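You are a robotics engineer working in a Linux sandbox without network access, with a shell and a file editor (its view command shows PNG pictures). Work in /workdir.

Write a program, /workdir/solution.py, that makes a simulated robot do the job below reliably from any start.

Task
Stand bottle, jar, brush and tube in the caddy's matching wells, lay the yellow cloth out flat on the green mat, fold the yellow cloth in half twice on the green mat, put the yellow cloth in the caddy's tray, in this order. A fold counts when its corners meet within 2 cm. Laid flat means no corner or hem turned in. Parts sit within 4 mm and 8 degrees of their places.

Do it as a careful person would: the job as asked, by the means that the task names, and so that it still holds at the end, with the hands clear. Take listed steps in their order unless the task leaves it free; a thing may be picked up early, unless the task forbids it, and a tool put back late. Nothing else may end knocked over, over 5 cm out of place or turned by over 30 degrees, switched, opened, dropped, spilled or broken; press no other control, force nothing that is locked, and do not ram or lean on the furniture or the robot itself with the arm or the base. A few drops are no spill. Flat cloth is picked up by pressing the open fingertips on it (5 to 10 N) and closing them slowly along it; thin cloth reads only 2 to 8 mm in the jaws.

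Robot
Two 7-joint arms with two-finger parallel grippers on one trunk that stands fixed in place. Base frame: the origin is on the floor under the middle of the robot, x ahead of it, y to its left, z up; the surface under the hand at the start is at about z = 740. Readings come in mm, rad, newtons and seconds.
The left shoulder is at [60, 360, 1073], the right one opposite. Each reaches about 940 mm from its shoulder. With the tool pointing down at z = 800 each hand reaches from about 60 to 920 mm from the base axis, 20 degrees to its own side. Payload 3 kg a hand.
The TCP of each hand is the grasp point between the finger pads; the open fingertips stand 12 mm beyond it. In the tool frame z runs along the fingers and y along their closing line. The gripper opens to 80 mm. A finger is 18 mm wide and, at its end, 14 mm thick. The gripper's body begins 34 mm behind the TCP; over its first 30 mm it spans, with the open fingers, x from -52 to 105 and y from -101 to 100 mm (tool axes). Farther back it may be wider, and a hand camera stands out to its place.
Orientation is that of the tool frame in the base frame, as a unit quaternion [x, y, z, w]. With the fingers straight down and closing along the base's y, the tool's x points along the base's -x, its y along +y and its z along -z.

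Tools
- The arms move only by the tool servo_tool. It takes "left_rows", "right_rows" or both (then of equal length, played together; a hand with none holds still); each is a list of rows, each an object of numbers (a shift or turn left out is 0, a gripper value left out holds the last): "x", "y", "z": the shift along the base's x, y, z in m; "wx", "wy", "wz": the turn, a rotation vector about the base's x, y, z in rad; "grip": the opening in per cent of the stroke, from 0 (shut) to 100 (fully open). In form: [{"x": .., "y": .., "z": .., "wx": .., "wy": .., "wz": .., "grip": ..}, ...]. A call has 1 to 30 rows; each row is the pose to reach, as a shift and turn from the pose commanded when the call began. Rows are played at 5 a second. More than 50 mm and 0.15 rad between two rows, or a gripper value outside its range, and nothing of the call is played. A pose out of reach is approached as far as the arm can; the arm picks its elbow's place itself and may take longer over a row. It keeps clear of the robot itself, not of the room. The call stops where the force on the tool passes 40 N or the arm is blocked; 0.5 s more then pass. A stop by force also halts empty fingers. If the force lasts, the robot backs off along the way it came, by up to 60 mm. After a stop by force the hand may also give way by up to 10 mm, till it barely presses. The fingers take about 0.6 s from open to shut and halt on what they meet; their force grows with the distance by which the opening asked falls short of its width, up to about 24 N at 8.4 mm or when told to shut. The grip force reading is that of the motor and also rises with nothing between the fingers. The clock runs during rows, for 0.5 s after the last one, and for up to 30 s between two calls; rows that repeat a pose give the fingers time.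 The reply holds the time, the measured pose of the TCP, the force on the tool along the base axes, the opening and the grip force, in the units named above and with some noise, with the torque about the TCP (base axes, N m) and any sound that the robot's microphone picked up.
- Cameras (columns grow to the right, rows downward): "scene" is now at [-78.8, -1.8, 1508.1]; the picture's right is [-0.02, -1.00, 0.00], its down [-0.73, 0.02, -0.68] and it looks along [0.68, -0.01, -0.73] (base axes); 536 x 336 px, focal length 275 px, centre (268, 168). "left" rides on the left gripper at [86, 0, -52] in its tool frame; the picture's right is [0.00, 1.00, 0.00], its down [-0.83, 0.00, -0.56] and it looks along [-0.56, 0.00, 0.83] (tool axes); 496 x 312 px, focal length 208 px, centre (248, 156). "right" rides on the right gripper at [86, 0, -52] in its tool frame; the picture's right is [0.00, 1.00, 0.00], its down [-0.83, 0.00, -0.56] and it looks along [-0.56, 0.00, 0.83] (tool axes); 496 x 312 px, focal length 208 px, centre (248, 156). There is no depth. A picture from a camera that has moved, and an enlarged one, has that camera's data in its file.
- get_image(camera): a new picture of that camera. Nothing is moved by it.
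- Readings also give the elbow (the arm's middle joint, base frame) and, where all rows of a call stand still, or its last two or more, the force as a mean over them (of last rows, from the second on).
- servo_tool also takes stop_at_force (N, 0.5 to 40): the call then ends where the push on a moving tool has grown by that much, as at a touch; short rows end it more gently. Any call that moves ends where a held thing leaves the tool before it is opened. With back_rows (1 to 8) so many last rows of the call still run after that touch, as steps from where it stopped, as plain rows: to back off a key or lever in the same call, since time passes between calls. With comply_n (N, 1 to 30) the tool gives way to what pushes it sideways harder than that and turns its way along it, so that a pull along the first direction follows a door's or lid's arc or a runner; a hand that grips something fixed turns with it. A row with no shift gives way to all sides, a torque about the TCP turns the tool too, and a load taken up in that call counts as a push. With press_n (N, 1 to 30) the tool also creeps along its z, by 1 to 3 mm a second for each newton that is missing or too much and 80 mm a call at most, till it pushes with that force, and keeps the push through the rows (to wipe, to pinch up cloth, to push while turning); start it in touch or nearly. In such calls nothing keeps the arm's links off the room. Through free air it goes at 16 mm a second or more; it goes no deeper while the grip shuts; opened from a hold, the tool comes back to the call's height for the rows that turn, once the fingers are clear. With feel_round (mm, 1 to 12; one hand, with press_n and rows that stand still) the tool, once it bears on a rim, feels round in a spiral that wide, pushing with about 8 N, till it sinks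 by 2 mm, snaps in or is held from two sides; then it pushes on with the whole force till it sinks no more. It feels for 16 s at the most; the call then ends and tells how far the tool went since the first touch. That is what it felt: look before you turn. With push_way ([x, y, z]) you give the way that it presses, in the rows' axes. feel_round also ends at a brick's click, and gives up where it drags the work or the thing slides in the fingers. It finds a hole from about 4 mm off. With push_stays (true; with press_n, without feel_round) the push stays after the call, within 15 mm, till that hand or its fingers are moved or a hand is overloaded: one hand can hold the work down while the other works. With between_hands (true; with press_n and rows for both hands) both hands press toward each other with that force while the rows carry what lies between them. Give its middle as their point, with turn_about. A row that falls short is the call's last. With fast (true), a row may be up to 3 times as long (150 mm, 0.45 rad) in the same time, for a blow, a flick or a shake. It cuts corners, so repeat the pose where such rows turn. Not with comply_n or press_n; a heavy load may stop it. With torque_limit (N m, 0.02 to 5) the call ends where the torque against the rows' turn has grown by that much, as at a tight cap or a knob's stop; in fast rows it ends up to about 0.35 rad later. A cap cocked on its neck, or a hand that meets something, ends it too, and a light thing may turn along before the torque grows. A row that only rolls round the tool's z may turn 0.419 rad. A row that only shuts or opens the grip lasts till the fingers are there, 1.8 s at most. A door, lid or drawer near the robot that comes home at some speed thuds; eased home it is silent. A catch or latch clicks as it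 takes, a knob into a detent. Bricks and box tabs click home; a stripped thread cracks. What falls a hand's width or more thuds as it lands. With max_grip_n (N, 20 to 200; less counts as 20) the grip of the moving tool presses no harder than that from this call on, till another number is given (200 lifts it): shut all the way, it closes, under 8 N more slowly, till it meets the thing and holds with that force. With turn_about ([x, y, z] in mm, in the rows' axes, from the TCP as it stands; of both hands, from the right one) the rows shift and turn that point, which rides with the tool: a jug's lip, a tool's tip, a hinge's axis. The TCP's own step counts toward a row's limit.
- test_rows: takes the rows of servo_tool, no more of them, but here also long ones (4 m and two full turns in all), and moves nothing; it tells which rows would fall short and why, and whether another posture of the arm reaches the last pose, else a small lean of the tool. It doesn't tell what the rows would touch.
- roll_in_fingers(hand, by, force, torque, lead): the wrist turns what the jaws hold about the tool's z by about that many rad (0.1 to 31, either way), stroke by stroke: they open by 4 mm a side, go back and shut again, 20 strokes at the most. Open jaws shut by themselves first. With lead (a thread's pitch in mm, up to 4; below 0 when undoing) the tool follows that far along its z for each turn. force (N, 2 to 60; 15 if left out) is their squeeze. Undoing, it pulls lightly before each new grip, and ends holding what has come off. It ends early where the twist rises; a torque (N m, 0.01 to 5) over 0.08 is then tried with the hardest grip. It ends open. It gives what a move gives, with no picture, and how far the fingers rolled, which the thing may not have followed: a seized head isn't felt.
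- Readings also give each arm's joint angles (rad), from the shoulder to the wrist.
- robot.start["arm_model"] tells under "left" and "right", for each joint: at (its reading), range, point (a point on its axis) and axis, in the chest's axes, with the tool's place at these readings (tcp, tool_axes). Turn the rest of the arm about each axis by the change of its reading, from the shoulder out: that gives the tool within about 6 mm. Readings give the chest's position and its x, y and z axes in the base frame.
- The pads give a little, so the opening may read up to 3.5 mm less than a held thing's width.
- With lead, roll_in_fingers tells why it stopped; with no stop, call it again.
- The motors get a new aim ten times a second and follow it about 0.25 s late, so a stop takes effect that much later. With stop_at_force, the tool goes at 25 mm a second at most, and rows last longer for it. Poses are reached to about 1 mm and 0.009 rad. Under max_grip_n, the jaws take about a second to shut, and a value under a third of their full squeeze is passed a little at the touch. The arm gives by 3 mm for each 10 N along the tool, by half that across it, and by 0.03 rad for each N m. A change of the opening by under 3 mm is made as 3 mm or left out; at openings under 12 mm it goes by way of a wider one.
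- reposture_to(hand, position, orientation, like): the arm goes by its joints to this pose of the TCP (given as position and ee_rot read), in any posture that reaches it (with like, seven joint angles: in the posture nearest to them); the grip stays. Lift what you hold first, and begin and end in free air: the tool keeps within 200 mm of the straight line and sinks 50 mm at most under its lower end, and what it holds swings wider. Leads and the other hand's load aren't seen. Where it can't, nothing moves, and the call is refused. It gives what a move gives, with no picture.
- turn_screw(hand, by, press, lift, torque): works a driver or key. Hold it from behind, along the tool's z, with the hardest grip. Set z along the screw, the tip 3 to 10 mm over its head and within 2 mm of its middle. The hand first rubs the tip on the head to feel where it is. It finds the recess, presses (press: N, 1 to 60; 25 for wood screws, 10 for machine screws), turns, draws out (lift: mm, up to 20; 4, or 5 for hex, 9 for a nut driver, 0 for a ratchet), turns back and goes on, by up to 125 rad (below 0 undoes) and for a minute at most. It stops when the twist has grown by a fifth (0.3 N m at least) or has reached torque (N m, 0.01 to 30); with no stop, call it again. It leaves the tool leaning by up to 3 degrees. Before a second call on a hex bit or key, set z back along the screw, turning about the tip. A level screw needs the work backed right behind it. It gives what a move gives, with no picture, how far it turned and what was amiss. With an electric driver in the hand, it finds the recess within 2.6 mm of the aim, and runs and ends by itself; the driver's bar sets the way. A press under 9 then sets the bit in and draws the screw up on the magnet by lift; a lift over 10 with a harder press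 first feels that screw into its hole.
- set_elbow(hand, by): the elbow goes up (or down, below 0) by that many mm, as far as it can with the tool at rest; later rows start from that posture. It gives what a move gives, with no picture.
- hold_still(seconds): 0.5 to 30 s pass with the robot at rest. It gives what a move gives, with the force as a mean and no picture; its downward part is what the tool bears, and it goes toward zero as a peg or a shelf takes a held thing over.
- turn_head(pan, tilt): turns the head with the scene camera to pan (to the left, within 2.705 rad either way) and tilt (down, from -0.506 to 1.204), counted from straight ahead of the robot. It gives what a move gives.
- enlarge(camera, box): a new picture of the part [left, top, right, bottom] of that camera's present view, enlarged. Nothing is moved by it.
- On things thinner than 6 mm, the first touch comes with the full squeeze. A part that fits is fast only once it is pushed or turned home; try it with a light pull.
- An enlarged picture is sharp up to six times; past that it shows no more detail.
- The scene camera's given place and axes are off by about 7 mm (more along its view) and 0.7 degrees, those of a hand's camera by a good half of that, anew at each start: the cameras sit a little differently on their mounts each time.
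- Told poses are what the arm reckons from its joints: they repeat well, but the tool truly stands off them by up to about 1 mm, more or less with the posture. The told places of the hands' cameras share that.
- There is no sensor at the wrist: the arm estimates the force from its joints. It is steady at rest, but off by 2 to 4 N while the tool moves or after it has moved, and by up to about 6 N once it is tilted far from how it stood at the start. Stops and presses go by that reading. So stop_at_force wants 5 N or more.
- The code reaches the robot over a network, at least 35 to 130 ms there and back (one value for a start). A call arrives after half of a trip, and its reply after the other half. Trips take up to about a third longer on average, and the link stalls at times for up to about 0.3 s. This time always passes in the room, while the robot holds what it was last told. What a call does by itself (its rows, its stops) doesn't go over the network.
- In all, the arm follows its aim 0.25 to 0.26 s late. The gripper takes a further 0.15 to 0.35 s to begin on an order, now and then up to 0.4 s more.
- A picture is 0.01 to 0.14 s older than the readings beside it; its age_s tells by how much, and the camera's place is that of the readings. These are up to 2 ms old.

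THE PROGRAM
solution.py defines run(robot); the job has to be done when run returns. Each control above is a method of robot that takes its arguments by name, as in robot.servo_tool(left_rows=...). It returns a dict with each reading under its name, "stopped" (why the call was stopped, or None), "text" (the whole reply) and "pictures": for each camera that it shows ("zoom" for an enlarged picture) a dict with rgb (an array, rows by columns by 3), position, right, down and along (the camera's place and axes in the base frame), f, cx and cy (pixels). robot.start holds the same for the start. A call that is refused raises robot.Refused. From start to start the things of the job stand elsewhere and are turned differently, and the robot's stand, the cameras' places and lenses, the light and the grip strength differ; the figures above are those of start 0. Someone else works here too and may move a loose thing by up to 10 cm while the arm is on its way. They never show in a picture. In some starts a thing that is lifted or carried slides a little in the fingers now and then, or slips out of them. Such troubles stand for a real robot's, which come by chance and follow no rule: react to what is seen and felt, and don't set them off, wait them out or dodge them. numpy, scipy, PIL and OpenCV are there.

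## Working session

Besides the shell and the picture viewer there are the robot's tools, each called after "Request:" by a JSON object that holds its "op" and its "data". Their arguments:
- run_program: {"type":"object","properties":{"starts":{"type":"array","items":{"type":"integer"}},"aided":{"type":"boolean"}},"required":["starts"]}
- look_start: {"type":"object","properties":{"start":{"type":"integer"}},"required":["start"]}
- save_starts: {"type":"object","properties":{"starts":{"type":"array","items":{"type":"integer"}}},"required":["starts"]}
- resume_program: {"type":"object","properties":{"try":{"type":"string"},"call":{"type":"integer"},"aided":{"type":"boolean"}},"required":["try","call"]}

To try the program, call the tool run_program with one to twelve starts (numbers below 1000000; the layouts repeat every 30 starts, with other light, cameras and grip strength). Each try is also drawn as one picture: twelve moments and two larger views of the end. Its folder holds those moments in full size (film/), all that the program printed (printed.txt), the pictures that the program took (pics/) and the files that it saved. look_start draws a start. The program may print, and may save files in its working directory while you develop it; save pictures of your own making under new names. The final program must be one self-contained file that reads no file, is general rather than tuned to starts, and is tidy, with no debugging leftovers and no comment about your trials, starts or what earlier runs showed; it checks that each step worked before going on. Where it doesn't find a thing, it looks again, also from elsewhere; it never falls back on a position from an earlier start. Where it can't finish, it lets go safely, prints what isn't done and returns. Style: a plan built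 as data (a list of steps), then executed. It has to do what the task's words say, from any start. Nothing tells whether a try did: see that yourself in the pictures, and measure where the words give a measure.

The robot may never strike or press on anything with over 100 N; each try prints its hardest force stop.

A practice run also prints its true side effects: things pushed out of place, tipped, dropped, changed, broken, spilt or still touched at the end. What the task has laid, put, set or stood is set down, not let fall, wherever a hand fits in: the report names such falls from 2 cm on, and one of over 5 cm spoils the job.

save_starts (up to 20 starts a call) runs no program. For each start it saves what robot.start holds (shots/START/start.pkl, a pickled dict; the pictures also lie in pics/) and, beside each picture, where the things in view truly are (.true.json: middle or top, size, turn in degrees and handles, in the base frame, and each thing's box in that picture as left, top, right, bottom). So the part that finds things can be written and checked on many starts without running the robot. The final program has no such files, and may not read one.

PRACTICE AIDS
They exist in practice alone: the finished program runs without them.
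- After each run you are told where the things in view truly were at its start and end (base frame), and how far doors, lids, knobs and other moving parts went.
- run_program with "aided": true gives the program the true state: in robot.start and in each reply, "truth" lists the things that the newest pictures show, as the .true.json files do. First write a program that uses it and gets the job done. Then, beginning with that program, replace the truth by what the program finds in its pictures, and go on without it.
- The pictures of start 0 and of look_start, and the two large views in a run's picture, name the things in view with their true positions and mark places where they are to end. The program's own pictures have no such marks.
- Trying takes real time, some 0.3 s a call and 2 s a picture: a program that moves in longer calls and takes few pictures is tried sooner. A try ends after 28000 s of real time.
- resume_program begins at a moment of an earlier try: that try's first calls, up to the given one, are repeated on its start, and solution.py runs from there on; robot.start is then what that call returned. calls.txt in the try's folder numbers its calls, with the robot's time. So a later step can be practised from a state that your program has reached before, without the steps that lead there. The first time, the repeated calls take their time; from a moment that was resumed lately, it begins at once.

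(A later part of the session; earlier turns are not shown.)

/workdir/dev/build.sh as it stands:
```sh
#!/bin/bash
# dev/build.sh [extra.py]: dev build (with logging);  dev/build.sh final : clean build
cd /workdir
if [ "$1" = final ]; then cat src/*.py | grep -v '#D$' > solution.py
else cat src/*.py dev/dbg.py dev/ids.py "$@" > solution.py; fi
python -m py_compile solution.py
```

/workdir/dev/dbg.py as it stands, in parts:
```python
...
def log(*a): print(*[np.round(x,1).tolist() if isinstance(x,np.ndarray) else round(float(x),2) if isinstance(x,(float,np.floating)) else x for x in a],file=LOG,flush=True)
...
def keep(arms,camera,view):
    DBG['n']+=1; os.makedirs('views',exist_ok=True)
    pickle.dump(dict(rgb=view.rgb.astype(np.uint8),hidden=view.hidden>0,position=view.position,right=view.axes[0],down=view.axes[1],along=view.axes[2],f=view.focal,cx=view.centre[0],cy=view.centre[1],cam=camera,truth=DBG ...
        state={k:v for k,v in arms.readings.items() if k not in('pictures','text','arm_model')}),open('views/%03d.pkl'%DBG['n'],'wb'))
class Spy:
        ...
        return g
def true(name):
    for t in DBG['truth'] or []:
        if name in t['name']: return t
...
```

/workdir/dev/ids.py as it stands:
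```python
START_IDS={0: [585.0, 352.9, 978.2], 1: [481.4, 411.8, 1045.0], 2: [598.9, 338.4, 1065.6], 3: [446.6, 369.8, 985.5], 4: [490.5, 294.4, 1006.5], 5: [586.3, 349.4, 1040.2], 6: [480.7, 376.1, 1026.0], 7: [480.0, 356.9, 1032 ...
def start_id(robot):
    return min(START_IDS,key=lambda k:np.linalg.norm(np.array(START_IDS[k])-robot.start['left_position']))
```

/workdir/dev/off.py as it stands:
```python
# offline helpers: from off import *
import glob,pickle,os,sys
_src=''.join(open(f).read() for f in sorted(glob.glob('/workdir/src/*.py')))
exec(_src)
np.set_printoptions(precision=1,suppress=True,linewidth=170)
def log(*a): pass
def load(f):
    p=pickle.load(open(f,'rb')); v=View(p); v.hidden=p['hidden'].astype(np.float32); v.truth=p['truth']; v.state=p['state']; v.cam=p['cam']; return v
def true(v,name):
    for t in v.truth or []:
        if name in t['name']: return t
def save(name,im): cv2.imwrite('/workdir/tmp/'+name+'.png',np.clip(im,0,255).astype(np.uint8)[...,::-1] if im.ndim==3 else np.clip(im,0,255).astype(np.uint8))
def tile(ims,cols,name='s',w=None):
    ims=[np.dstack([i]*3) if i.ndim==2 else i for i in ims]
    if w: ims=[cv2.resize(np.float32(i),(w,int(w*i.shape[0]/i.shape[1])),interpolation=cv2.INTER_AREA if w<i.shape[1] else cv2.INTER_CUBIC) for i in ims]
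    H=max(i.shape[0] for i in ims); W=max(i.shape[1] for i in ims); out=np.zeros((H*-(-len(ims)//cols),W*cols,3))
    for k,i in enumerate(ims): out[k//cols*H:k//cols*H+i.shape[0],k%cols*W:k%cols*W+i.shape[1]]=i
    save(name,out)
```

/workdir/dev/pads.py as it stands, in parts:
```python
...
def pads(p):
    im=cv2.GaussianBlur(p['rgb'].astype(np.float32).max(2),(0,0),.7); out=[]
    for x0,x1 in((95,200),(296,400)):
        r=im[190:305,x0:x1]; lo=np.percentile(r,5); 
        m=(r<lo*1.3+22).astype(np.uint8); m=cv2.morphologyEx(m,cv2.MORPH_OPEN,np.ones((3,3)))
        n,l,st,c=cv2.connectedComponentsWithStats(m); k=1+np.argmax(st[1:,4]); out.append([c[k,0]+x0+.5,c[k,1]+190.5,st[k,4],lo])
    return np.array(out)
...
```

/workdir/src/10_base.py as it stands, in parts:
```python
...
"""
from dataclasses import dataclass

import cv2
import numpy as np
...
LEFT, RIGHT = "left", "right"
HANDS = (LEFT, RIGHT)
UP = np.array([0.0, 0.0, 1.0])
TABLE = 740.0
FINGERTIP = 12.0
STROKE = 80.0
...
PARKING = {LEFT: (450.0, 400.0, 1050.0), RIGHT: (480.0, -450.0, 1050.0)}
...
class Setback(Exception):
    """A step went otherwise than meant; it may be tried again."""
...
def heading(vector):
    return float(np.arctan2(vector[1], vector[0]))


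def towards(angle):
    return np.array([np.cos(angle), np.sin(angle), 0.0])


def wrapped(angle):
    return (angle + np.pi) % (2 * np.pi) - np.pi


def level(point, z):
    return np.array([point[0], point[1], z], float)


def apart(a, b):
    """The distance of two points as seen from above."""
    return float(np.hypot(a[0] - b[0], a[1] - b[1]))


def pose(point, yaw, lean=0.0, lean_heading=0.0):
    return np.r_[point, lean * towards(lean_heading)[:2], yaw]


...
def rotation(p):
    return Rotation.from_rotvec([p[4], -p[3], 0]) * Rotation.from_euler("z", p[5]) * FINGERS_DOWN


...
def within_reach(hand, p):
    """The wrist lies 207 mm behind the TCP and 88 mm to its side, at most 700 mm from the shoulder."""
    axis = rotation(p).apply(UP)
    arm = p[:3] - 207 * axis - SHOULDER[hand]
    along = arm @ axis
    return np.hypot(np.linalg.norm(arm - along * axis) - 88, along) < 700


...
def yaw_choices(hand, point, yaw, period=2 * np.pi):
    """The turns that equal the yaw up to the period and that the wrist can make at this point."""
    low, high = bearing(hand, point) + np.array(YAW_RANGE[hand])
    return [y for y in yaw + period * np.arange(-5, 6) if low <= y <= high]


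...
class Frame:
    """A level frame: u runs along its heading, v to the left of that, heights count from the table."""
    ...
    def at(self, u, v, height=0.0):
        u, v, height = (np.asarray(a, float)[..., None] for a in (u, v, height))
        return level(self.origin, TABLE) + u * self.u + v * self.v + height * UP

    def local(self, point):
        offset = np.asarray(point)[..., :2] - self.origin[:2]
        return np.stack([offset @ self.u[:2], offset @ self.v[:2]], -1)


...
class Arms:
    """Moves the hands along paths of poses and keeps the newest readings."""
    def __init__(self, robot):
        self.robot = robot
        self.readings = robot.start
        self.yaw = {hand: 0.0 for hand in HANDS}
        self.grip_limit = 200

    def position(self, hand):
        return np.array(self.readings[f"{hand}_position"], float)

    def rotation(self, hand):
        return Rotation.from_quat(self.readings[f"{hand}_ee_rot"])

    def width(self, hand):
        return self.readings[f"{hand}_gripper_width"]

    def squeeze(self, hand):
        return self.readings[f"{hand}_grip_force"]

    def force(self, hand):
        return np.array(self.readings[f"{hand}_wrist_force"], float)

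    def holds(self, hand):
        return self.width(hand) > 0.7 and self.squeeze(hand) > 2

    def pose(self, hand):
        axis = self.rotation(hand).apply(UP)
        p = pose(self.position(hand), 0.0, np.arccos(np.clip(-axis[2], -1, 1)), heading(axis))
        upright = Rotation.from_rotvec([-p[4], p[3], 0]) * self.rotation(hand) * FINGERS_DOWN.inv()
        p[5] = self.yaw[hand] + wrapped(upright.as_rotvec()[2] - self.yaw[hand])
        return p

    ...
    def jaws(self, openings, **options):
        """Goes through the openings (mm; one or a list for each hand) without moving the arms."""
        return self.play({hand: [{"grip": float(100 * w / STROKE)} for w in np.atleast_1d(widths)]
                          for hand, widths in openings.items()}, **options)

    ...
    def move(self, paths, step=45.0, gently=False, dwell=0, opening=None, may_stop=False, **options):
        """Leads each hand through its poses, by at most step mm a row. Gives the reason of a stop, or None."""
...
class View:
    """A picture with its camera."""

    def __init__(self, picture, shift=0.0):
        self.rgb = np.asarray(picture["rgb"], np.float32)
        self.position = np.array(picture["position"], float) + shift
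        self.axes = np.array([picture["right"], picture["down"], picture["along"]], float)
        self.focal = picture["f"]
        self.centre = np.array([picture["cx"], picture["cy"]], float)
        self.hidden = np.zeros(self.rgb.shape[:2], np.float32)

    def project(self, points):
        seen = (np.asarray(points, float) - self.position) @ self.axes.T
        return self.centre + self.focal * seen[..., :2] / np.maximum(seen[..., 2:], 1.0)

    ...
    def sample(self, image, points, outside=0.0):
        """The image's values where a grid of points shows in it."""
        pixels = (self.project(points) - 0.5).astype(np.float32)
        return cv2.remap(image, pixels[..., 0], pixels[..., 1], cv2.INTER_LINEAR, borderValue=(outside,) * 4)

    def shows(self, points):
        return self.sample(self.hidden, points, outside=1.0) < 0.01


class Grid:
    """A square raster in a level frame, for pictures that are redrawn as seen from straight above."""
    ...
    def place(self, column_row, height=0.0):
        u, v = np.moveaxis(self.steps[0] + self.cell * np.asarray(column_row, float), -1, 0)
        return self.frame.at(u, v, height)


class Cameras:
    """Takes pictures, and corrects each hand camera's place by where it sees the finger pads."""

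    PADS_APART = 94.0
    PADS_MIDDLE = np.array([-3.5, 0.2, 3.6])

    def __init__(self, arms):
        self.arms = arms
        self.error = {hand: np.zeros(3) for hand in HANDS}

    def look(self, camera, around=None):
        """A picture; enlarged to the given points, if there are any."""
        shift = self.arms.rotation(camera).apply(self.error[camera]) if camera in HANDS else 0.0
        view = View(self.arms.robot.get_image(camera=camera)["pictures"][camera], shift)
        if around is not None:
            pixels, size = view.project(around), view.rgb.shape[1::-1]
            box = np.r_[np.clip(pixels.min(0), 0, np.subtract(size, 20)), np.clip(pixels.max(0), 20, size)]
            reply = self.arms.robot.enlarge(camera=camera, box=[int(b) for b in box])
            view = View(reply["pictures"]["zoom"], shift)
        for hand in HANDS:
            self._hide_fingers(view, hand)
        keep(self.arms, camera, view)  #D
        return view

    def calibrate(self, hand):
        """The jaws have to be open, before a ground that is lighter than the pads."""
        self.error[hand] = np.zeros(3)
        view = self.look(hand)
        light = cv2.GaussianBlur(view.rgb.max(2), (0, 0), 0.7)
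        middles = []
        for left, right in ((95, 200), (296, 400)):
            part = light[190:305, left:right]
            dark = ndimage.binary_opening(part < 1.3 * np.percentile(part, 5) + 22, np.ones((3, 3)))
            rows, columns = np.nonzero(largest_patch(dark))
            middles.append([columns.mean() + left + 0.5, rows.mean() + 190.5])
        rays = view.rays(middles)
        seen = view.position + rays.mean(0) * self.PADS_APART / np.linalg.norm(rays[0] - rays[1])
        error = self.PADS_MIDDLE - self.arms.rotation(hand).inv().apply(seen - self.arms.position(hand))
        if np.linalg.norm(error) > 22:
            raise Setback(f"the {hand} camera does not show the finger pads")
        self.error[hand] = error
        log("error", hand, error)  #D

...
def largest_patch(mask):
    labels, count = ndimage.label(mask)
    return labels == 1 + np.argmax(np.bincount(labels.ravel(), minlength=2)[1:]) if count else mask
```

```bash
cd /workdir; python - <<'E'
import re
s=open('src/10_base.py').read()
s=s.replace('''    def __init__(self, picture, shift=0.0):
        self.rgb = np.asarray(picture["rgb"], np.float32)
''','''    def __init__(self, picture, shift=0.0, white=None):
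        self.rgb = np.asarray(picture["rgb"], np.float32)
        self.white = self._brightest_tone() if white is None else white
''')
s=s.replace('''    def project(self, points):
        seen =''','''    def _brightest_tone(self):
        light = self.rgb.sum(2)
        low, high = np.percentile(light, [85, 97])
        return np.median(self.rgb[(light >= low) & (light <= high)], 0)

    @cached_property
    def tones(self):
        """Logarithms, against white, of each pixel's lightness, of red over green and of blue over green."""
        r, g, b = np.moveaxis(np.log((cv2.GaussianBlur(self.rgb, (0, 0), 0.6) + 6) / (self.white + 6)), -1, 0)
        return np.dstack([(r + g + b) / 3, r - g, b - g]).astype(np.float32)

    def likeness(self, tone):
        """How well each pixel fits a tone, from 0 to 1."""
        middle, spread = np.array(tone, np.float32)
        return np.exp(-0.5 * (((self.tones - middle) / spread) ** 2).sum(2))

    def project(self, points):
        seen =''')
s=s.replace("from dataclasses import dataclass\n","from dataclasses import dataclass\nfrom functools import cached_property\n")
s=s.replace('''        self.error = {hand: np.zeros(3) for hand in HANDS}

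    def look''','''        self.error = {hand: np.zeros(3) for hand in HANDS}
        self.white = {}

    def look''')
s=s.replace('''["pictures"][camera], shift)''','''["pictures"][camera], shift, self.white.get(camera))''').replace('''["zoom"], shift)''','''["zoom"], shift, view.white)''')
s=s.replace('''        """The jaws have to be open, before a ground that is lighter than the pads."""
        self.error[hand] = np.zeros(3)
        view = self.look(hand)''','''        """The jaws have to be open, before a ground that is lighter than the pads, with the table in view."""
        self.error[hand] = np.zeros(3)
        self.white.pop(hand, None)
        view = self.look(hand)''')
s=s.replace('''        middles = []
''','''        middles, areas = [], []
''').replace('''rows.mean() + 190.5])
''','''rows.mean() + 190.5])
            areas.append(len(rows))
''').replace('''        if np.linalg.norm(error) > 22:
            raise Setback(f"the {hand} camera does not show the finger pads")
        self.error[hand] = error
        log("error", hand, error)  #D''','''        shapes = np.array(areas) / (middles[1][0] - middles[0][0]) ** 2
        log("error", hand, error, shapes * 1000)  #D
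        if np.linalg.norm(error) > 22 or shapes.min() < 0.034 or shapes.max() > 0.05:
            raise Setback(f"the {hand} camera does not show the finger pads clearly")
        self.error[hand], self.white[hand] = error, view.white''')
open('src/10_base.py','w').write(s)
s=open('dev/dbg.py').read().replace("cam=camera,truth","white=view.white,cam=camera,truth"); open('dev/dbg.py','w').write(s)
s=open('dev/off.py').read().replace("def load(f):","def load(f,white=None):").replace("v=View(p);","v=View(p,0,p.get('white',white));"); open('dev/off.py','w').write(s)
E
cat > src/20_see.py <<'E'
# ---------------------------------------------------------------- the things and how they look

# A tone is the middle and the spread of the three figures of View.tones.
GREEN = (-0.95, -0.55, -0.18), (0.8, 0.17, 0.15)
SLATE = (-0.45, -0.06, 0.08), (0.25, 0.04, 0.04)
BLUE = (-1.0, -0.4, 0.48), (0.6, 0.15, 0.13)
MILKY = (-0.4, -0.02, 0.03), (0.4, 0.05, 0.04)
RED = (-1.45, 0.9, 0.02), (0.6, 0.28, 0.15)
BRISTLE = (-1.7, 0.15, -0.1), (0.6, 0.12, 0.12)
AMBER = (-1.4, 0.25, -0.22), (0.45, 0.11, 0.13)
CHARCOAL = (-1.15, -0.03, 0.07), (0.4, 0.05, 0.06)
PALE_BLUE = (-0.75, -0.29, 0.16), (0.45, 0.08, 0.07)
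WHITE = (0.1, -0.01, 0.03), (0.3, 0.05, 0.05)

FLOOR, RIM = 4.0, 22.0
TRAY_HALF = 108.5
ROUND = np.linspace(0, 2 * np.pi, 48, endpoint=False)


@dataclass(frozen=True)
class Item:
    """A round thing that stands upright. Heights count from its foot; its well is given in the tray's frame."""
    name: str
    parts: tuple        # (lower height, upper height, radius, tone), from the foot up
    grip_height: float
    grip_width: tuple
    well: tuple
    well_radius: float

    @property
    def height(self):
        return self.parts[-1][1]

    @property
    def radius(self):
        return max(part[2] for part in self.parts)


BOTTLE = Item("bottle", ((0, 61, 18.0, MILKY), (72, 88, 10.3, BLUE)), 59, (30, 39), (-83.0, 145.0), 21.6)
JAR = Item("jar", ((0, 32, 21.5, AMBER), (32, 43, 22.0, CHARCOAL)), 40, (38, 47), (-19.2, 145.0), 25.7)
BRUSH = Item("brush", ((0, 36, 13.8, RED), (58, 77, 12.0, BRISTLE)), 47, (14, 31), (41.6, 145.0), 17.7)
TUBE = Item("tube", ((0, 56, 10.7, PALE_BLUE), (56, 69, 11.0, WHITE)), 57, (16, 25), (90.6, 145.0), 14.3)
ITEMS = (BOTTLE, JAR, BRUSH, TUBE)


def circle(centre, radius):
    return np.asarray(centre, float) + radius * np.stack([np.cos(ROUND), np.sin(ROUND), 0 * ROUND], -1)[:, :len(centre)]


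def best_cell(score):
    """The column and row of the highest score, and that score."""
    row, column = np.unravel_index(np.argmax(score), score.shape)
    return (column, row), float(score[row, column])


def find_mat(view):
    """The frame of the mat, with u along its length to the robot's right, and its half length and width."""
    grid = Grid(Frame(np.array([700.0, 0.0]), 0.0), 800, 2.0)
    green = ndimage.binary_opening(view.sample(view.likeness(GREEN), grid.points(0)) > 0.1, np.ones((3, 3)))
    patch = largest_patch(ndimage.binary_closing(green, np.ones((5, 5))))
    if patch.sum() * grid.cell ** 2 < 1e5:
        raise Setback("the green mat is not in sight")
    middle, size, degrees = cv2.minAreaRect(np.argwhere(patch)[:, ::-1].astype(np.float32))
    angle = np.radians(degrees) + (np.pi / 2 if size[1] > size[0] else 0)
    return Frame(grid.place(middle), angle % np.pi - np.pi), np.sort(size)[::-1] * grid.cell / 2


def spot_caddy(view, near):
    """Roughly where the caddy's grey floor shows."""
    grid = Grid(Frame(near, 0.0), 750, 5.0)
    cell, _ = best_cell(cv2.blur(view.sample(view.likeness(SLATE), grid.points(FLOOR)), (35, 35)))
    return grid.place(cell)


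def rim_lines(view, grid):
    """Thin light lines at the height of the caddy's rims."""
    points = grid.points(RIM)
    light = view.sample(np.ascontiguousarray(view.tones[..., 0]), points)
    lines = cv2.GaussianBlur(light, (0, 0), 0.6 / grid.cell) - cv2.GaussianBlur(light, (0, 0), 2.5 / grid.cell)
    return np.tanh(lines / 0.12) * ndimage.binary_erosion(view.shows(points), iterations=int(5 / grid.cell))


def caddy_rims():
    side = np.linspace(-TRAY_HALF, TRAY_HALF, 48)
    edges = [np.c_[side, np.full(48, sign * TRAY_HALF)] for sign in (-1, 1)]
    return np.vstack(edges + [edge[:, ::-1] for edge in edges] + [circle(i.well, i.well_radius) for i in ITEMS])


def turned(points, angle):
    return points @ np.array([[np.cos(angle), np.sin(angle)], [-np.sin(angle), np.cos(angle)]])


def line_strength(lines, grid, points):
    cells = (points - grid.steps[0]) / grid.cell
    return ndimage.map_coordinates(lines, [cells[:, 1], cells[:, 0]], order=1).mean()


def climb(score, start, steps):
    simplex = np.vstack([start, start + np.diag(steps)])
    result = optimize.minimize(lambda x: -score(x), start, method="Nelder-Mead",
                               options={"initial_simplex": simplex, "xatol": 0.002, "fatol": 1e-4})
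    return result.x, -result.fun


def find_caddy(view, near):
    """The frame of the caddy's tray, with v towards the wells."""
    grid, rims = Grid(Frame(near, 0.0), 400, 1.0), caddy_rims()
    lines = rim_lines(view, grid)
    broad = cv2.resize(cv2.GaussianBlur(np.maximum(lines, 0), (0, 0), 1.5), (267, 267), interpolation=cv2.INTER_AREA)
    broad -= cv2.GaussianBlur(broad, (0, 0), 3)
    guesses = []
    for angle in np.radians(np.arange(0, 360, 1.5)):
        kernel = np.zeros((141, 141), np.float32)
        cells = np.round(turned(rims, angle) / 3 + 70).astype(int)
        np.add.at(kernel, (cells[:, 1], cells[:, 0]), 1.0)
        cell, score = best_cell(cv2.filter2D(broad, -1, kernel, borderType=cv2.BORDER_CONSTANT))
        guesses.append((score, 3.0 * cell[0] - 399, 3.0 * cell[1] - 399, angle))
    fits = [climb(lambda x: line_strength(lines, grid, turned(rims, x[2]) + x[:2]), np.array(guess[1:]), [1.5, 1.5, 0.01])
            for guess in sorted(guesses)[-6:]]
    (u, v, angle), strength = max(fits, key=lambda fit: fit[1])
    log("caddy", u, v, angle, strength)  #D
    if strength < 0.17:
        raise Setback("the caddy is not in sight")
    return Frame(grid.frame.at(u, v), wrapped(angle))


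def find_well(view, item, near):
    """The middle of the item's well, from its rim."""
    grid, rim = Grid(Frame(near, 0.0), 50, 0.5), circle((0, 0), item.well_radius)
    lines = rim_lines(view, grid)
    starts = [np.array([u, v], float) for u in range(-7, 8) for v in range(-7, 8)]
    start = max(starts, key=lambda x: line_strength(lines, grid, rim + x))
    offset, strength = climb(lambda x: line_strength(lines, grid, rim + x), start, [0.5, 0.5])
    log("well", item.name, offset, strength)  #D
    if strength < 0.2:
        raise Setback(f"the well of the {item.name} is not where it was")
    return grid.frame.at(*offset)


def spot_item(view, item, near, half, foot=FLOOR):
    """Where the item's tones show best, each at its height, and how well they fit there."""
    grid = Grid(Frame(near, 0.0), half, 2.0)
    fit = 1.0
    for low, high, radius, tone in item.parts:
        likeness = view.likeness(tone) * (1 - view.hidden)
        if high == item.height:
            disc = cv2.getStructuringElement(cv2.MORPH_ELLIPSE, (2 * int(radius / 2.4) + 1,) * 2).astype(np.float32)
            fit = fit * cv2.filter2D(view.sample(likeness, grid.points(foot + high)), -1, disc / disc.sum())
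        else:
            points = grid.points(foot)
            facing = (view.position - points) * [1, 1, 0]
            facing /= np.linalg.norm(facing, axis=-1, keepdims=True) + 1e-6
            sides = [facing * np.cos(a) + np.cross(UP, facing) * np.sin(a) for a in (-0.7, 0, 0.7)]
            fit = fit * np.mean([view.sample(likeness, points + radius * side + height * UP)
                                 for side in sides for height in np.linspace(low + 5, high - 5, 5)], 0)
    cell, score = best_cell(fit)
    return grid.place(cell, foot), np.sqrt(max(score, 0))


def item_outline(item, foot, eye):
    """Points on the edges that the item shows to the eye, and the way across each edge."""
    facing = heading(eye - foot)
    points, normals = [], []
    for low, high, radius, tone in item.parts:
        graze = np.arccos(min(radius / max(apart(eye, foot), 1.0), 1.0))
        spots = [(facing + side * graze, h) for side in (-1, 1) for h in np.linspace(low + 2, high - 2, (high - low) // 3)]
        if low == 0:
            spots += [(facing + a, 0) for a in np.linspace(-graze, graze, 14)]
        if high == item.height and tone is not BRISTLE:
            spots += [(a, high) for a in ROUND[::2]]
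        normals += [towards(a) for a, _ in spots]
        points += [radius * towards(a) + h * UP for a, h in spots]
    return foot + np.array(points), np.array(normals)


def fit_item(view, item, foot):
    """The item's foot, to a fraction of a millimetre, from a guess that is right to a few."""
    points, normals = item_outline(item, foot, view.position)
    span = max(0.8, 1.1 * np.linalg.norm(view.position - foot) / view.focal)
    grid = Grid(Frame(np.zeros(2), 0.0), 6, 0.4)
    shifts = grid.points(-TABLE).reshape(-1, 1, 3)
    inner, outer = (view.sample(view.tones, points + shifts + side * span * normals) for side in (-1, 1))
    contrast = np.sqrt(np.linalg.norm((inner - outer) * [1, 2, 2], axis=-1)) * view.shows(points + shifts)
    cell, _ = best_cell(ndimage.gaussian_filter(contrast.mean(1).reshape(len(grid.steps), -1), 1.0))
    return foot + grid.place(cell, -TABLE)


E
cd dev; python - <<'E'
from off import *
import off,time
def lg(*a): print('   ',*[np.round(x,2) if not isinstance(x,str) else x for x in a],end='')
for s in (0,1,3,5,8,10,17,24):
    F=sorted(glob.glob(f'../runs/015_start{s}/views/*.pkl')); sc=load(F[0]); R=load(F[4]); L=load(F[9])
    cad=Frame(np.array(true(sc,"tray")['top']),-np.pi/4); mat=Frame(cad.at(435,54),-np.pi/4)
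    m1,h1=find_mat(sc); m2,h2=find_mat(R); sp=spot_caddy(sc,m1.origin)
    off.log=lg; t=time.time(); c=find_caddy(L,sp); t=time.time()-t; off.log=lambda *a:0
    print('\n',s,'mat',mat.local(m1.origin),h1,mat.local(m2.origin),round(np.degrees(m2.angle),1),h2,'spot',cad.local(sp),'caddy',cad.local(c.origin),round(np.degrees(c.angle),1),round(t,1))
    for it,k in zip(ITEMS,(10,11,12,13)):
        X=np.array(true(sc,it.name)['centre']); H=load(F[k],L.white)
        p,q=spot_item(L,it,c.origin,300); p2,q2=spot_item(H,it,p,130); f=fit_item(H,it,p2)
        print('  ',it.name,cad.local(p)-cad.local(X),round(q,2),cad.local(p2)-cad.local(X),round(q2,2),cad.local(f)-cad.local(X),end=' |')
    print()
E
```

```text
    caddy -5.86 23.65 5.5 0.82
 0 mat [7.6 2.6] [310.4 183.1] [-0.8  6.1] -45.0 [310.4 185.3] spot [ 21.9 -10.6] caddy [1.1 2. ] -44.9 1.1
   bottle [-0.4  3.4] 0.83 [5.3 0.6] 0.78 [1.9 1.1] |   jar [1.8 1.3] 0.36 [1.8 1.3] 0.61 [0.9 0.4] |   brush [ 1.1 -0.9] 0.77 [2.5 0.6] 0.64 [1.3 0.6] |   tube [1.1 0.6] 0.52 [2.5 2. ] 0.67 [1.3 0.8] |
    caddy -2.61 24.66 5.49 0.61
 1 mat [  6.2 -13. ] [310.4 183.1] [4.1 3.3] -45.0 [311.1 185.3] spot [ 20.5 -19.1] caddy [ 1.2 -3.5] -45.2 1.2
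   bottle [ 1.9 -1.4] 0.83 [ 4.8 -1.4] 0.64 [ 2.8 -1.1] |   jar [-99.2 -33.2] 0.27 [ 2.6 -2.1] 0.55 [ 1.2 -1.2] |   brush [ 1.9 -7. ] 0.59 [ 4.8 -1.4] 0.7 [ 3.6 -1.4] |   tube [ 3.3 -4.2] 0.45 [ 3.3 -1.4] 0.48 [ 1.6 -0.8] |
    caddy -10.01 11.6 5.51 0.67
 3 mat [6.6 8.7] [310.2 184.8] [ 1.7 -0. ] -45.5 [310.1 184.6] spot [17.3 -1. ] caddy [2.  0.1] -44.5 1.2
   bottle [-0.1  0.9] 0.84 [ 4.2 -0.6] 0.8 [ 1.6 -0.3] |   jar [4.2 3.7] 0.35 [ 2.7 -0.6] 0.6 [1.3 0.3] |   brush [ 4.2 -4.8] 0.68 [ 5.6 -0.6] 0.69 [ 3.3 -0.6] |   tube [ 0.6 -1.3] 0.45 [ 2.  -2.7] 0.66 [ 1.2 -1.3] |
    caddy -33.11 9.94 5.49 0.77
 5 mat [29.8 29.3] [324.4 190.2] [-0.8 -1.7] -45.0 [307.6 181.7] spot [29.9 16.1] caddy [-0.6 -0.2] -45.2 1.1
   bottle [0.9 1.2] 0.84 [3.7 1.2] 0.64 [1.1 0.3] |   jar [ 0.2 -1. ] 0.4 [1.6 0.5] 0.59 [-0.1 -0.1] |   brush [-0.6 -3.1] 0.75 [ 5.1 -0.2] 0.54 [0.3 0. ] |   tube [ 0.9 -0.2] 0.4 [2.3 1.2] 0.4 [0.3 0.3] |
    caddy -12.05 18.84 5.49 0.79
 8 mat [14.6  0.5] [311.8 181.7] [ 2.2 -0.2] -45.6 [309.3 183.8] spot [21.8 -5.6] caddy [-0.  -0.8] -45.5 1.1
   bottle [-0.7  1.3] 0.85 [ 3.5 -0.1] 0.8 [ 0.7 -0.1] |   jar [-0.7 -2.9] 0.36 [ 0.7 -1.5] 0.61 [0.7 0.2] |   brush [-0.  -3.6] 0.75 [ 2.8 -0.8] 0.61 [1.1 0.3] |   tube [-2.1  1.3] 0.49 [ 2.1 -0.1] 0.64 [-0.2 -0.1] |
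    caddy 2.09 14.3 5.5 0.6
 10 mat [-11.5  -6.1] [306.  182.5] [1.6 0.2] -45.3 [308.4 182.9] spot [  9.8 -12.2] caddy [ 1.2 -0.7] -45.0 1.1
   bottle [2.6 0.8] 0.81 [2.6 0.8] 0.7 [ 0.6 -0.1] |   jar [ 1.9 -1.4] 0.26 [ 1.9 -1.4] 0.6 [ 0.5 -0.5] |   brush [ 2.6 -4.9] 0.66 [5.4 0.8] 0.65 [ 2.  -0.4] |   tube [ 2.6 -0.7] 0.43 [-0.3 -0.7] 0.5 [ 2.3 -0.4] |
    caddy -8.29 -9.83 5.49 0.8
 17 mat [-0.1  6.1] [310.4 184.6] [-2.4 -0.9] -45.2 [309. 183.] spot [ 0.  14.1] caddy [1.1 1.3] -45.2 1.1
   bottle [2.5 1.3] 0.83 [2.5 1.3] 0.81 [ 1.1 -0.6] |   jar [ 2.5 -0.1] 0.47 [ 2.5 -0.1] 0.58 [1.4 0.5] |   brush [ 1.8 -2.2] 0.73 [1.8 0.6] 0.64 [ 2.1 -0.2] |   tube [0.4 0.6] 0.55 [ 1.8 -0.8] 0.64 [0.4 0.1] |
    caddy 23.92 16.1 5.5 0.79
 24 mat [-24.2 -15.3] [305.5 180.5] [-5.8  6.1] -45.0 [311.8 186. ] spot [ -6.4 -24.9] caddy [-0.8  3.4] -44.9 1.1
   bottle [0.6 3.4] 0.77 [ 6.3 -2.3] 0.71 [ 1.4 -0.9] |   jar [0.6 2. ] 0.4 [ 0.6 -0.9] 0.57 [ 1.2 -0.9] |   brush [-0.1 -0.2] 0.72 [ 7.  -1.6] 0.61 [ 1.9 -0.4] |   tube [-0.1  1.3] 0.55 [ 2.7 -1.6] 0.72 [ 1.9 -0.7] |
```

```bash
cd /workdir; sed -i 's/PADS_MIDDLE = np.array(\[-3.5, 0.2, 3.6\])/PADS_MIDDLE = np.array([-2.6, 0.2, 3.6])/' src/10_base.py
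cat > src/30_items.py <<'E'
# ---------------------------------------------------------------- the workplace

def hand_points(p, opening):
    """Points on the gripper's body, camera and fingers in a pose."""
    bar = [(x, y) for x in (-32, 0, 32) for y in np.linspace(-101, 101, 15)]
    stalk = [(x, y) for x in np.linspace(-52, 105, 13) for y in (-22, 0, 22)]
    body = [(x, y, z) for x, y in bar + stalk for z in (-34, -49, -64, -85)]
    fingers = [(x, side * (opening / 2 + y), z) for x in (-9, 9) for side in (-1, 1)
               for y, z in ((0, FINGERTIP), (14, FINGERTIP), (17, -10), (24, -30))]
    return p[:3] + rotation(p).apply(body), p[:3] + rotation(p).apply(fingers)


def clearance(points, standing):
    """How far the points keep from the items, given as {item: foot}."""
    gaps = [np.maximum(np.linalg.norm(points[:, :2] - foot[:2], axis=1) - radius - 0.5,
                       points[:, 2] - foot[2] - min(high + 8, item.height)).min()
            for item, foot in standing.items() for _, high, radius, _ in item.parts]
    return min(gaps, default=np.inf)


class Bench:
    """The robot at its table, with what it has last seen there."""

    def __init__(self, robot):
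        self.arms = Arms(robot)
        self.cameras = Cameras(self.arms)
        self.mat = self.mat_half = self.caddy = None
        self.standing = {}

    def park(self, *hands):
        """Raises the open hands and takes them aside."""
        paths = {}
        for hand in hands:
            raised = self.arms.pose(hand)
            raised[2] = max(raised[2], TABLE + 150)
            paths[hand] = [raised, pose(PARKING[hand], 0.0)]
        self.arms.move(paths, opening={hand: STROKE for hand in hands})

    def travel(self, hand, target, opening=STROKE):
        """Takes an empty hand to a pose, over all that stands on the table."""
        start, end = self.arms.pose(hand), target.copy()
        for p in (start, end):
            p[2] = max(p[2], TABLE + 120)
        self.arms.move({hand: [start, end, target]}, opening={hand: opening}, dwell=1)

    def nearest_yaw(self, hand, point, yaw, period=2 * np.pi):
        choices = yaw_choices(hand, point, yaw, period)
        if not choices:
            raise Setback(f"the {hand} wrist cannot turn that far")
        return min(choices, key=lambda y: abs(y - self.arms.yaw[hand]))

    def look_round(self):
        """Finds the mat and the caddy, first from the head and then from the hands."""
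        self.park(*HANDS)
        for pan in (None, -0.4, 0.4, 0.0):
            if pan is not None:
                self.arms.robot.turn_head(pan=pan, tilt=0.8)
            scene = self.cameras.look("scene")
            try:
                self.mat, self.mat_half = find_mat(scene)
                break
            except Setback:
                continue
        else:
            raise Setback("the green mat is not in sight")
        self._calibrate(RIGHT, self.mat.at(-50, -150, 360), self.mat.angle + np.pi / 2)
        self.survey_mat()
        self.park(RIGHT)
        near = spot_caddy(scene, self.mat.origin)
        self._calibrate(LEFT, level(near, TABLE + 270) - 50 * self.mat.u, self.mat.angle)
        self.caddy = find_caddy(self.cameras.look(LEFT), near)

    def _calibrate(self, hand, point, yaw):
        for turn in (0.0, 0.6, -0.6, 1.2):
            self.travel(hand, pose(point, yaw + turn))
            try:
                return self.cameras.calibrate(hand)
            except Setback:
                continue
        raise Setback(f"the {hand} camera does not show the finger pads clearly")

    def survey_mat(self):
        self.travel(RIGHT, pose(self.mat.at(-50, -150, 360), self.mat.angle + np.pi / 2))
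        self.mat, self.mat_half = find_mat(self.cameras.look(RIGHT))
        log("mat", self.mat.origin, np.degrees(self.mat.angle), self.mat_half)  #D

    def survey_caddy(self):
        """Finds the caddy and all items anew; looks from further sides while one of them is missing."""
        found = {}
        for turn in (0.0, -np.pi / 2, np.pi / 2, -np.pi):
            yaw = self.nearest_yaw(LEFT, self.caddy.origin, self.caddy.angle + turn)
            self.travel(LEFT, pose(self.caddy.at(0, 35, 260) - 70 * towards(yaw), yaw))
            view = self.cameras.look(LEFT)
            try:
                self.caddy = find_caddy(view, self.caddy.origin)
            except Setback:
                continue
            for item in ITEMS:
                foot, score = spot_item(view, item, self.caddy.origin, 300)
                log(" spot", item.name, self.caddy.local(foot), score)  #D
                if score > max(0.33, found.get(item, (None, 0))[1]):
                    found[item] = foot, score
            if len(found) == len(ITEMS):
                break
        self.standing = {item: foot for item, (foot, _) in found.items()}


# ---------------------------------------------------------------- standing the items in their wells

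class Stowing:
    """Moves the items from where they stand into their wells, with the left hand."""

    def __init__(self, bench):
        self.bench, self.arms, self.cameras = bench, bench.arms, bench.cameras

    def well_of(self, item):
        return self.bench.caddy.at(*item.well, FLOOR)

    def stand(self, item):
        self.bench.survey_caddy()
        if item not in self.bench.standing:
            raise Setback(f"the {item.name} is not seen standing anywhere")
        others = {other: foot for other, foot in self.bench.standing.items() if other is not item}
        foot = self.bench.standing[item]
        attitude = self._attitude(item, foot, others)
        if apart(foot, self.well_of(item)) > 12:
            foot = self._inspect(item, foot, attitude)
            self._pick(item, foot, attitude)
            self._carry(item, foot, attitude, others)
            self._seat(item, attitude)
        foot = self._inspect(item, self.well_of(item), attitude)
        log("seated", item.name, self.bench.caddy.local(foot - self.well_of(item) + self.bench.caddy.origin))  #D
        if apart(foot, self.well_of(item)) > 7:
            raise Setback(f"the {item.name} does not stand in its well")

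    @staticmethod
    def _opening(item):
        return 2 * item.radius + 20

    @staticmethod
    def _grip(item, foot, attitude):
        return np.r_[foot + item.grip_height * UP, attitude]

    def _attitude(self, item, foot, others):
        """The turn and lean of the hand that keep it clear of the other items, at both ends of the way."""
        well = self.well_of(item)
        ranked = []
        for yaw in yaw_choices(LEFT, well, self.bench.caddy.angle, np.pi / 12):
            for lean in (0.0, 0.26, -0.26, 0.45, -0.45):
                attitude = pose(well, yaw, lean, yaw)[3:]
                gaps = []
                for place in (foot, well):
                    body, fingers = hand_points(self._grip(item, place, attitude), self._opening(item))
                    gaps += [clearance(np.vstack([body, fingers]), others), body[:, 2].min() - TABLE - RIM,
                             clearance(body, {item: place}) + 8]
                if within_reach(LEFT, self._grip(item, foot, attitude)):
                    ranked.append((min(*gaps, 10) - 4 * abs(lean) - 0.7 * abs(yaw - self.bench.caddy.angle), attitude))
        if not ranked or max(rank for rank, _ in ranked) < -1:
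            raise Setback(f"there is no room to grip the {item.name}")
        log("attitude", item.name, *max(ranked, key=lambda entry: entry[0]))  #D
        return max(ranked, key=lambda entry: entry[0])[1]

    def _inspect(self, item, near, attitude):
        """Hovers over the item and measures its place; follows it if it has been moved."""
        for _ in range(3):
            self.bench.travel(LEFT, np.r_[level(near, TABLE + 122), attitude])
            view = self.cameras.look(LEFT)
            foot, score = spot_item(view, item, near, 130)
            log(" hover", item.name, foot - near, score)  #D
            if score < 0.3 or apart(foot, near) > 15:
                raise Setback(f"the {item.name} is no longer where it stood")
            foot = fit_item(view, item, foot)
            log(" fit", foot, true(item.name))  #D
            return foot

    def _pick(self, item, foot, attitude):
        grip = self._grip(item, foot, attitude)
        self.arms.move({LEFT: [np.r_[level(foot, TABLE + 122), attitude], grip]}, step=25,
                       opening={LEFT: self._opening(item)})
        self.arms.jaws({LEFT: [0, 0]})
        log(" grip", self.arms.width(LEFT), self.arms.squeeze(LEFT))  #D
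        if not item.grip_width[0] < self.arms.width(LEFT) < item.grip_width[1]:
            raise Setback(f"the jaws did not close on the {item.name}")

    def _carry(self, item, foot, attitude, others):
        """Carries the item just over the rims, round the others where they are in the way."""
        start, end = (level(place, TABLE + RIM + 7) for place in (foot, self.well_of(item)))
        body, fingers = hand_points(self._grip(item, start, attitude), 2 * item.radius)
        load = np.vstack([body[::4], fingers, circle(start, item.radius)]) - start

        def is_free(way):
            places = [a + t * (b - a) for a, b in zip(way, way[1:]) for t in np.linspace(0, 1, 16)]
            return clearance(np.vstack([load + place for place in places]), others) > 7

        detours = [level(self.bench.caddy.at(u, v), start[2]) for u in range(-90, 91, 15) for v in range(-60, 106, 15)]
        ways = [[start, end]] + [[start, via, end] for via in sorted(detours, key=lambda p: apart(start, p) + apart(p, end))]
        way = next(filter(is_free, ways), [start + 75 * UP, end + 75 * UP, end])
        log(" way", np.array(way))  #D
        self.arms.move({LEFT: [self._grip(item, place, attitude) for place in way]}, step=25, gently=True)

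    def _seat(self, item, attitude):
        view = self.cameras.look(LEFT)
        log(" carried", self.arms.position(LEFT), true(item.name))  #D
        well = level(find_well(view, item, self.well_of(item)), TABLE + FLOOR)
        self.arms.move({LEFT: self._grip(item, level(well, TABLE + RIM + 5), attitude)}, step=15)
        stop = self.arms.move({LEFT: self._grip(item, well - 4 * UP, attitude)}, step=5, stop_at_force=6, may_stop=True)
        log(" down", self.arms.position(LEFT)[2] - TABLE - FLOOR - item.grip_height, self.arms.force(LEFT), stop)  #D
        self.arms.jaws({LEFT: self.arms.width(LEFT) + 16})
        self.arms.move({LEFT: np.r_[level(well, TABLE + 122), attitude]}, step=25)


E
cat > dev/x_items.py <<'E'
def run(robot):
    robot=Spy(robot); b=Bench(robot); b.look_round(); s=Stowing(b)
    for it in ITEMS:
        for k in range(3):
            try: s.stand(it); break
            except Setback as e:
                log('SETBACK',b.arms.readings['time'],e); print(e)
                if 'left the tool' in str(e) or b.arms.holds(LEFT): b.cameras.look(LEFT); log(true(it.name)); return
    b.park(LEFT)
E
sed -i "s/^def true(name):/def true(name):\n    t=_true(name)\n    return t if t is None or 'cloth' in name or 'tray' in name else {k:t[k] for k in('centre','tilt','yaw')}\ndef _true(name):/" dev/dbg.py
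dev/build.sh dev/x_items.py
```

```text
(no output)
```

Request:
{"op": "run_program", "data": {"starts": [0,1,2,8], "aided": true}}

```text
start 0: the program ran to its end; ended at 105 s after 79 calls; force stops 0; side effects: none; picture: runs/016_start0/film.png
truly, at the start (base frame, mm): alcohol bottle middle [477.0, 152.0, 788.0], turned -45.0 degrees; flux jar middle [481.0, 7.0, 765.0], turned -45.0 degrees; dusting brush middle [407.0, 74.0, 783.0], turned -45.0 degrees; swab tube middle [548.0, 81.0, 778.0], turned -45.0 degrees; yellow cloth middle [819.0, -204.0, 758.0], its own corners [[892.0, -138.0, 741.0], [866.0, -225.0, 741.0], [788.0, -258.0, 744.0], [729.0, -131.0, 741.0]], 21% lying open; caddy's tray top [481.0, 78.0, 744.0], turned -45.0 degrees; cleaning caddy middle [506.0, 103.0, 751.0], turned -45.0 degrees
truly, at the end (base frame, mm): alcohol bottle middle [524.0, 240.0, 788.0], turned -45.0 degrees; flux jar middle [571.0, 194.0, 765.0], turned -45.0 degrees; dusting brush middle [612.0, 152.0, 783.0], turned -45.0 degrees; swab tube middle [627.0, 99.0, 771.0], turned -48.0 degrees; yellow cloth middle [819.0, -204.0, 758.0], its own corners [[892.0, -138.0, 741.0], [866.0, -225.0, 741.0], [788.0, -258.0, 744.0], [729.0, -131.0, 741.0]], 21% lying open; green mat top [827.0, -191.0, 740.0], turned -45.0 degrees; caddy's tray top [481.0, 78.0, 744.0], turned -45.0 degrees; cleaning caddy middle [506.0, 103.0, 751.0], turned -45.0 degrees
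the tube is no longer where it stood
the tube is no longer where it stood
the tube is no longer where it stood

start 1: the program ran to its end; ended at 170 s after 111 calls; force stops 0; side effects: none; picture: runs/016_start1/film.png
truly, at the start (base frame, mm): alcohol bottle middle [477.0, 223.0, 788.0], turned -45.0 degrees; flux jar middle [481.0, 78.0, 765.0], turned -45.0 degrees; dusting brush middle [407.0, 145.0, 783.0], turned -45.0 degrees; swab tube middle [548.0, 152.0, 778.0], turned -45.0 degrees; yellow cloth middle [819.0, -133.0, 758.0], its own corners [[892.0, -68.0, 741.0], [866.0, -154.0, 741.0], [788.0, -187.0, 744.0], [729.0, -60.0, 741.0]], 21% lying open; green mat top [827.0, -120.0, 740.0], turned -45.0 degrees; caddy's tray top [481.0, 148.0, 744.0], turned -45.0 degrees; cleaning caddy middle [506.0, 173.0, 751.0], turned -45.0 degrees
truly, at the end (base frame, mm): alcohol bottle middle [498.0, 362.0, 765.0], turned 46.0 degrees; flux jar middle [571.0, 264.0, 765.0], turned -45.0 degrees; dusting brush middle [615.0, 222.0, 783.0], turned -45.0 degrees; swab tube middle [667.0, 225.0, 754.0], turned -59.0 degrees; yellow cloth middle [819.0, -133.0, 758.0], its own corners [[892.0, -68.0, 741.0], [866.0, -154.0, 741.0], [788.0, -187.0, 744.0], [729.0, -60.0, 741.0]], 21% lying open; green mat top [827.0, -120.0, 740.0], turned -45.0 degrees; caddy's tray top [481.0, 148.0, 744.0], turned -45.0 degrees; cleaning caddy middle [506.0, 173.0, 751.0], turned -45.0 degrees
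the bottle is no longer where it stood
the bottle is no longer where it stood
the bottle is no longer where it stood
the brush does not stand in its well
the brush does not stand in its well
the brush does not stand in its well
the tube is no longer where it stood
the tube is no longer where it stood
the jaws did not close on the tube

start 2: the program ran to its end; ended at 22 s after 18 calls; force stops 0; side effects: caddy bottle is still touched; picture: runs/016_start2/film.png
truly, at the start (base frame, mm): alcohol bottle middle [477.0, 152.0, 788.0], turned -45.0 degrees; flux jar middle [481.0, 7.0, 765.0], turned -45.0 degrees; dusting brush middle [407.0, 74.0, 783.0], turned -45.0 degrees; swab tube middle [548.0, 81.0, 778.0], turned -45.0 degrees; yellow cloth middle [819.0, -204.0, 758.0], its own corners [[892.0, -138.0, 741.0], [866.0, -225.0, 741.0], [788.0, -258.0, 744.0], [729.0, -131.0, 741.0]], 21% lying open; green mat top [827.0, -191.0, 740.0], turned -45.0 degrees; caddy's tray top [481.0, 78.0, 744.0], turned -45.0 degrees; cleaning caddy middle [506.0, 103.0, 751.0], turned -45.0 degrees
truly, at the end (base frame, mm): alcohol bottle middle [502.0, 189.0, 788.0], turned -47.0 degrees; flux jar middle [483.0, 10.0, 765.0], turned -45.0 degrees; dusting brush middle [409.0, 78.0, 783.0], turned -45.0 degrees; swab tube middle [551.0, 85.0, 779.0], turned -45.0 degrees; yellow cloth middle [819.0, -204.0, 758.0], its own corners [[892.0, -138.0, 741.0], [866.0, -225.0, 741.0], [788.0, -258.0, 744.0], [729.0, -131.0, 741.0]], 21% lying open; green mat top [827.0, -191.0, 740.0], turned -45.0 degrees; caddy's tray top [484.0, 81.0, 744.0], turned -45.0 degrees; cleaning caddy middle [508.0, 106.0, 751.0], turned -45.0 degrees
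stopped in row 5 (left hand): the held thing left the tool; the commanded pose is now the measured one

start 8: the program ran to its end; ended at 105 s after 79 calls; force stops 0; side effects: none; picture: runs/016_start8/film.png
truly, at the start (base frame, mm): alcohol bottle middle [442.0, 258.0, 788.0], turned -45.0 degrees; flux jar middle [445.0, 113.0, 765.0], turned -45.0 degrees; dusting brush middle [371.0, 180.0, 783.0], turned -45.0 degrees; swab tube middle [513.0, 187.0, 778.0], turned -45.0 degrees; yellow cloth middle [784.0, -98.0, 758.0], its own corners [[857.0, -32.0, 741.0], [831.0, -119.0, 741.0], [752.0, -152.0, 744.0], [694.0, -24.0, 741.0]], 21% lying open; green mat top [792.0, -85.0, 740.0], turned -45.0 degrees; caddy's tray top [445.0, 184.0, 744.0], turned -45.0 degrees; cleaning caddy middle [470.0, 209.0, 751.0], turned -45.0 degrees
truly, at the end (base frame, mm): alcohol bottle middle [490.0, 346.0, 788.0], turned -45.0 degrees; flux jar middle [536.0, 300.0, 765.0], turned -45.0 degrees; dusting brush middle [579.0, 257.0, 783.0], turned -45.0 degrees; swab tube middle [626.0, 251.0, 763.0], turned -18.0 degrees; yellow cloth middle [784.0, -98.0, 758.0], its own corners [[857.0, -32.0, 741.0], [831.0, -119.0, 741.0], [752.0, -152.0, 744.0], [694.0, -24.0, 741.0]], 21% lying open; green mat top [792.0, -85.0, 740.0], turned -45.0 degrees; caddy's tray top [446.0, 184.0, 744.0], turned -45.0 degrees; cleaning caddy middle [470.0, 209.0, 751.0], turned -45.0 degrees
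the tube is no longer where it stood
the tube is no longer where it stood
the tube is no longer where it stood
```

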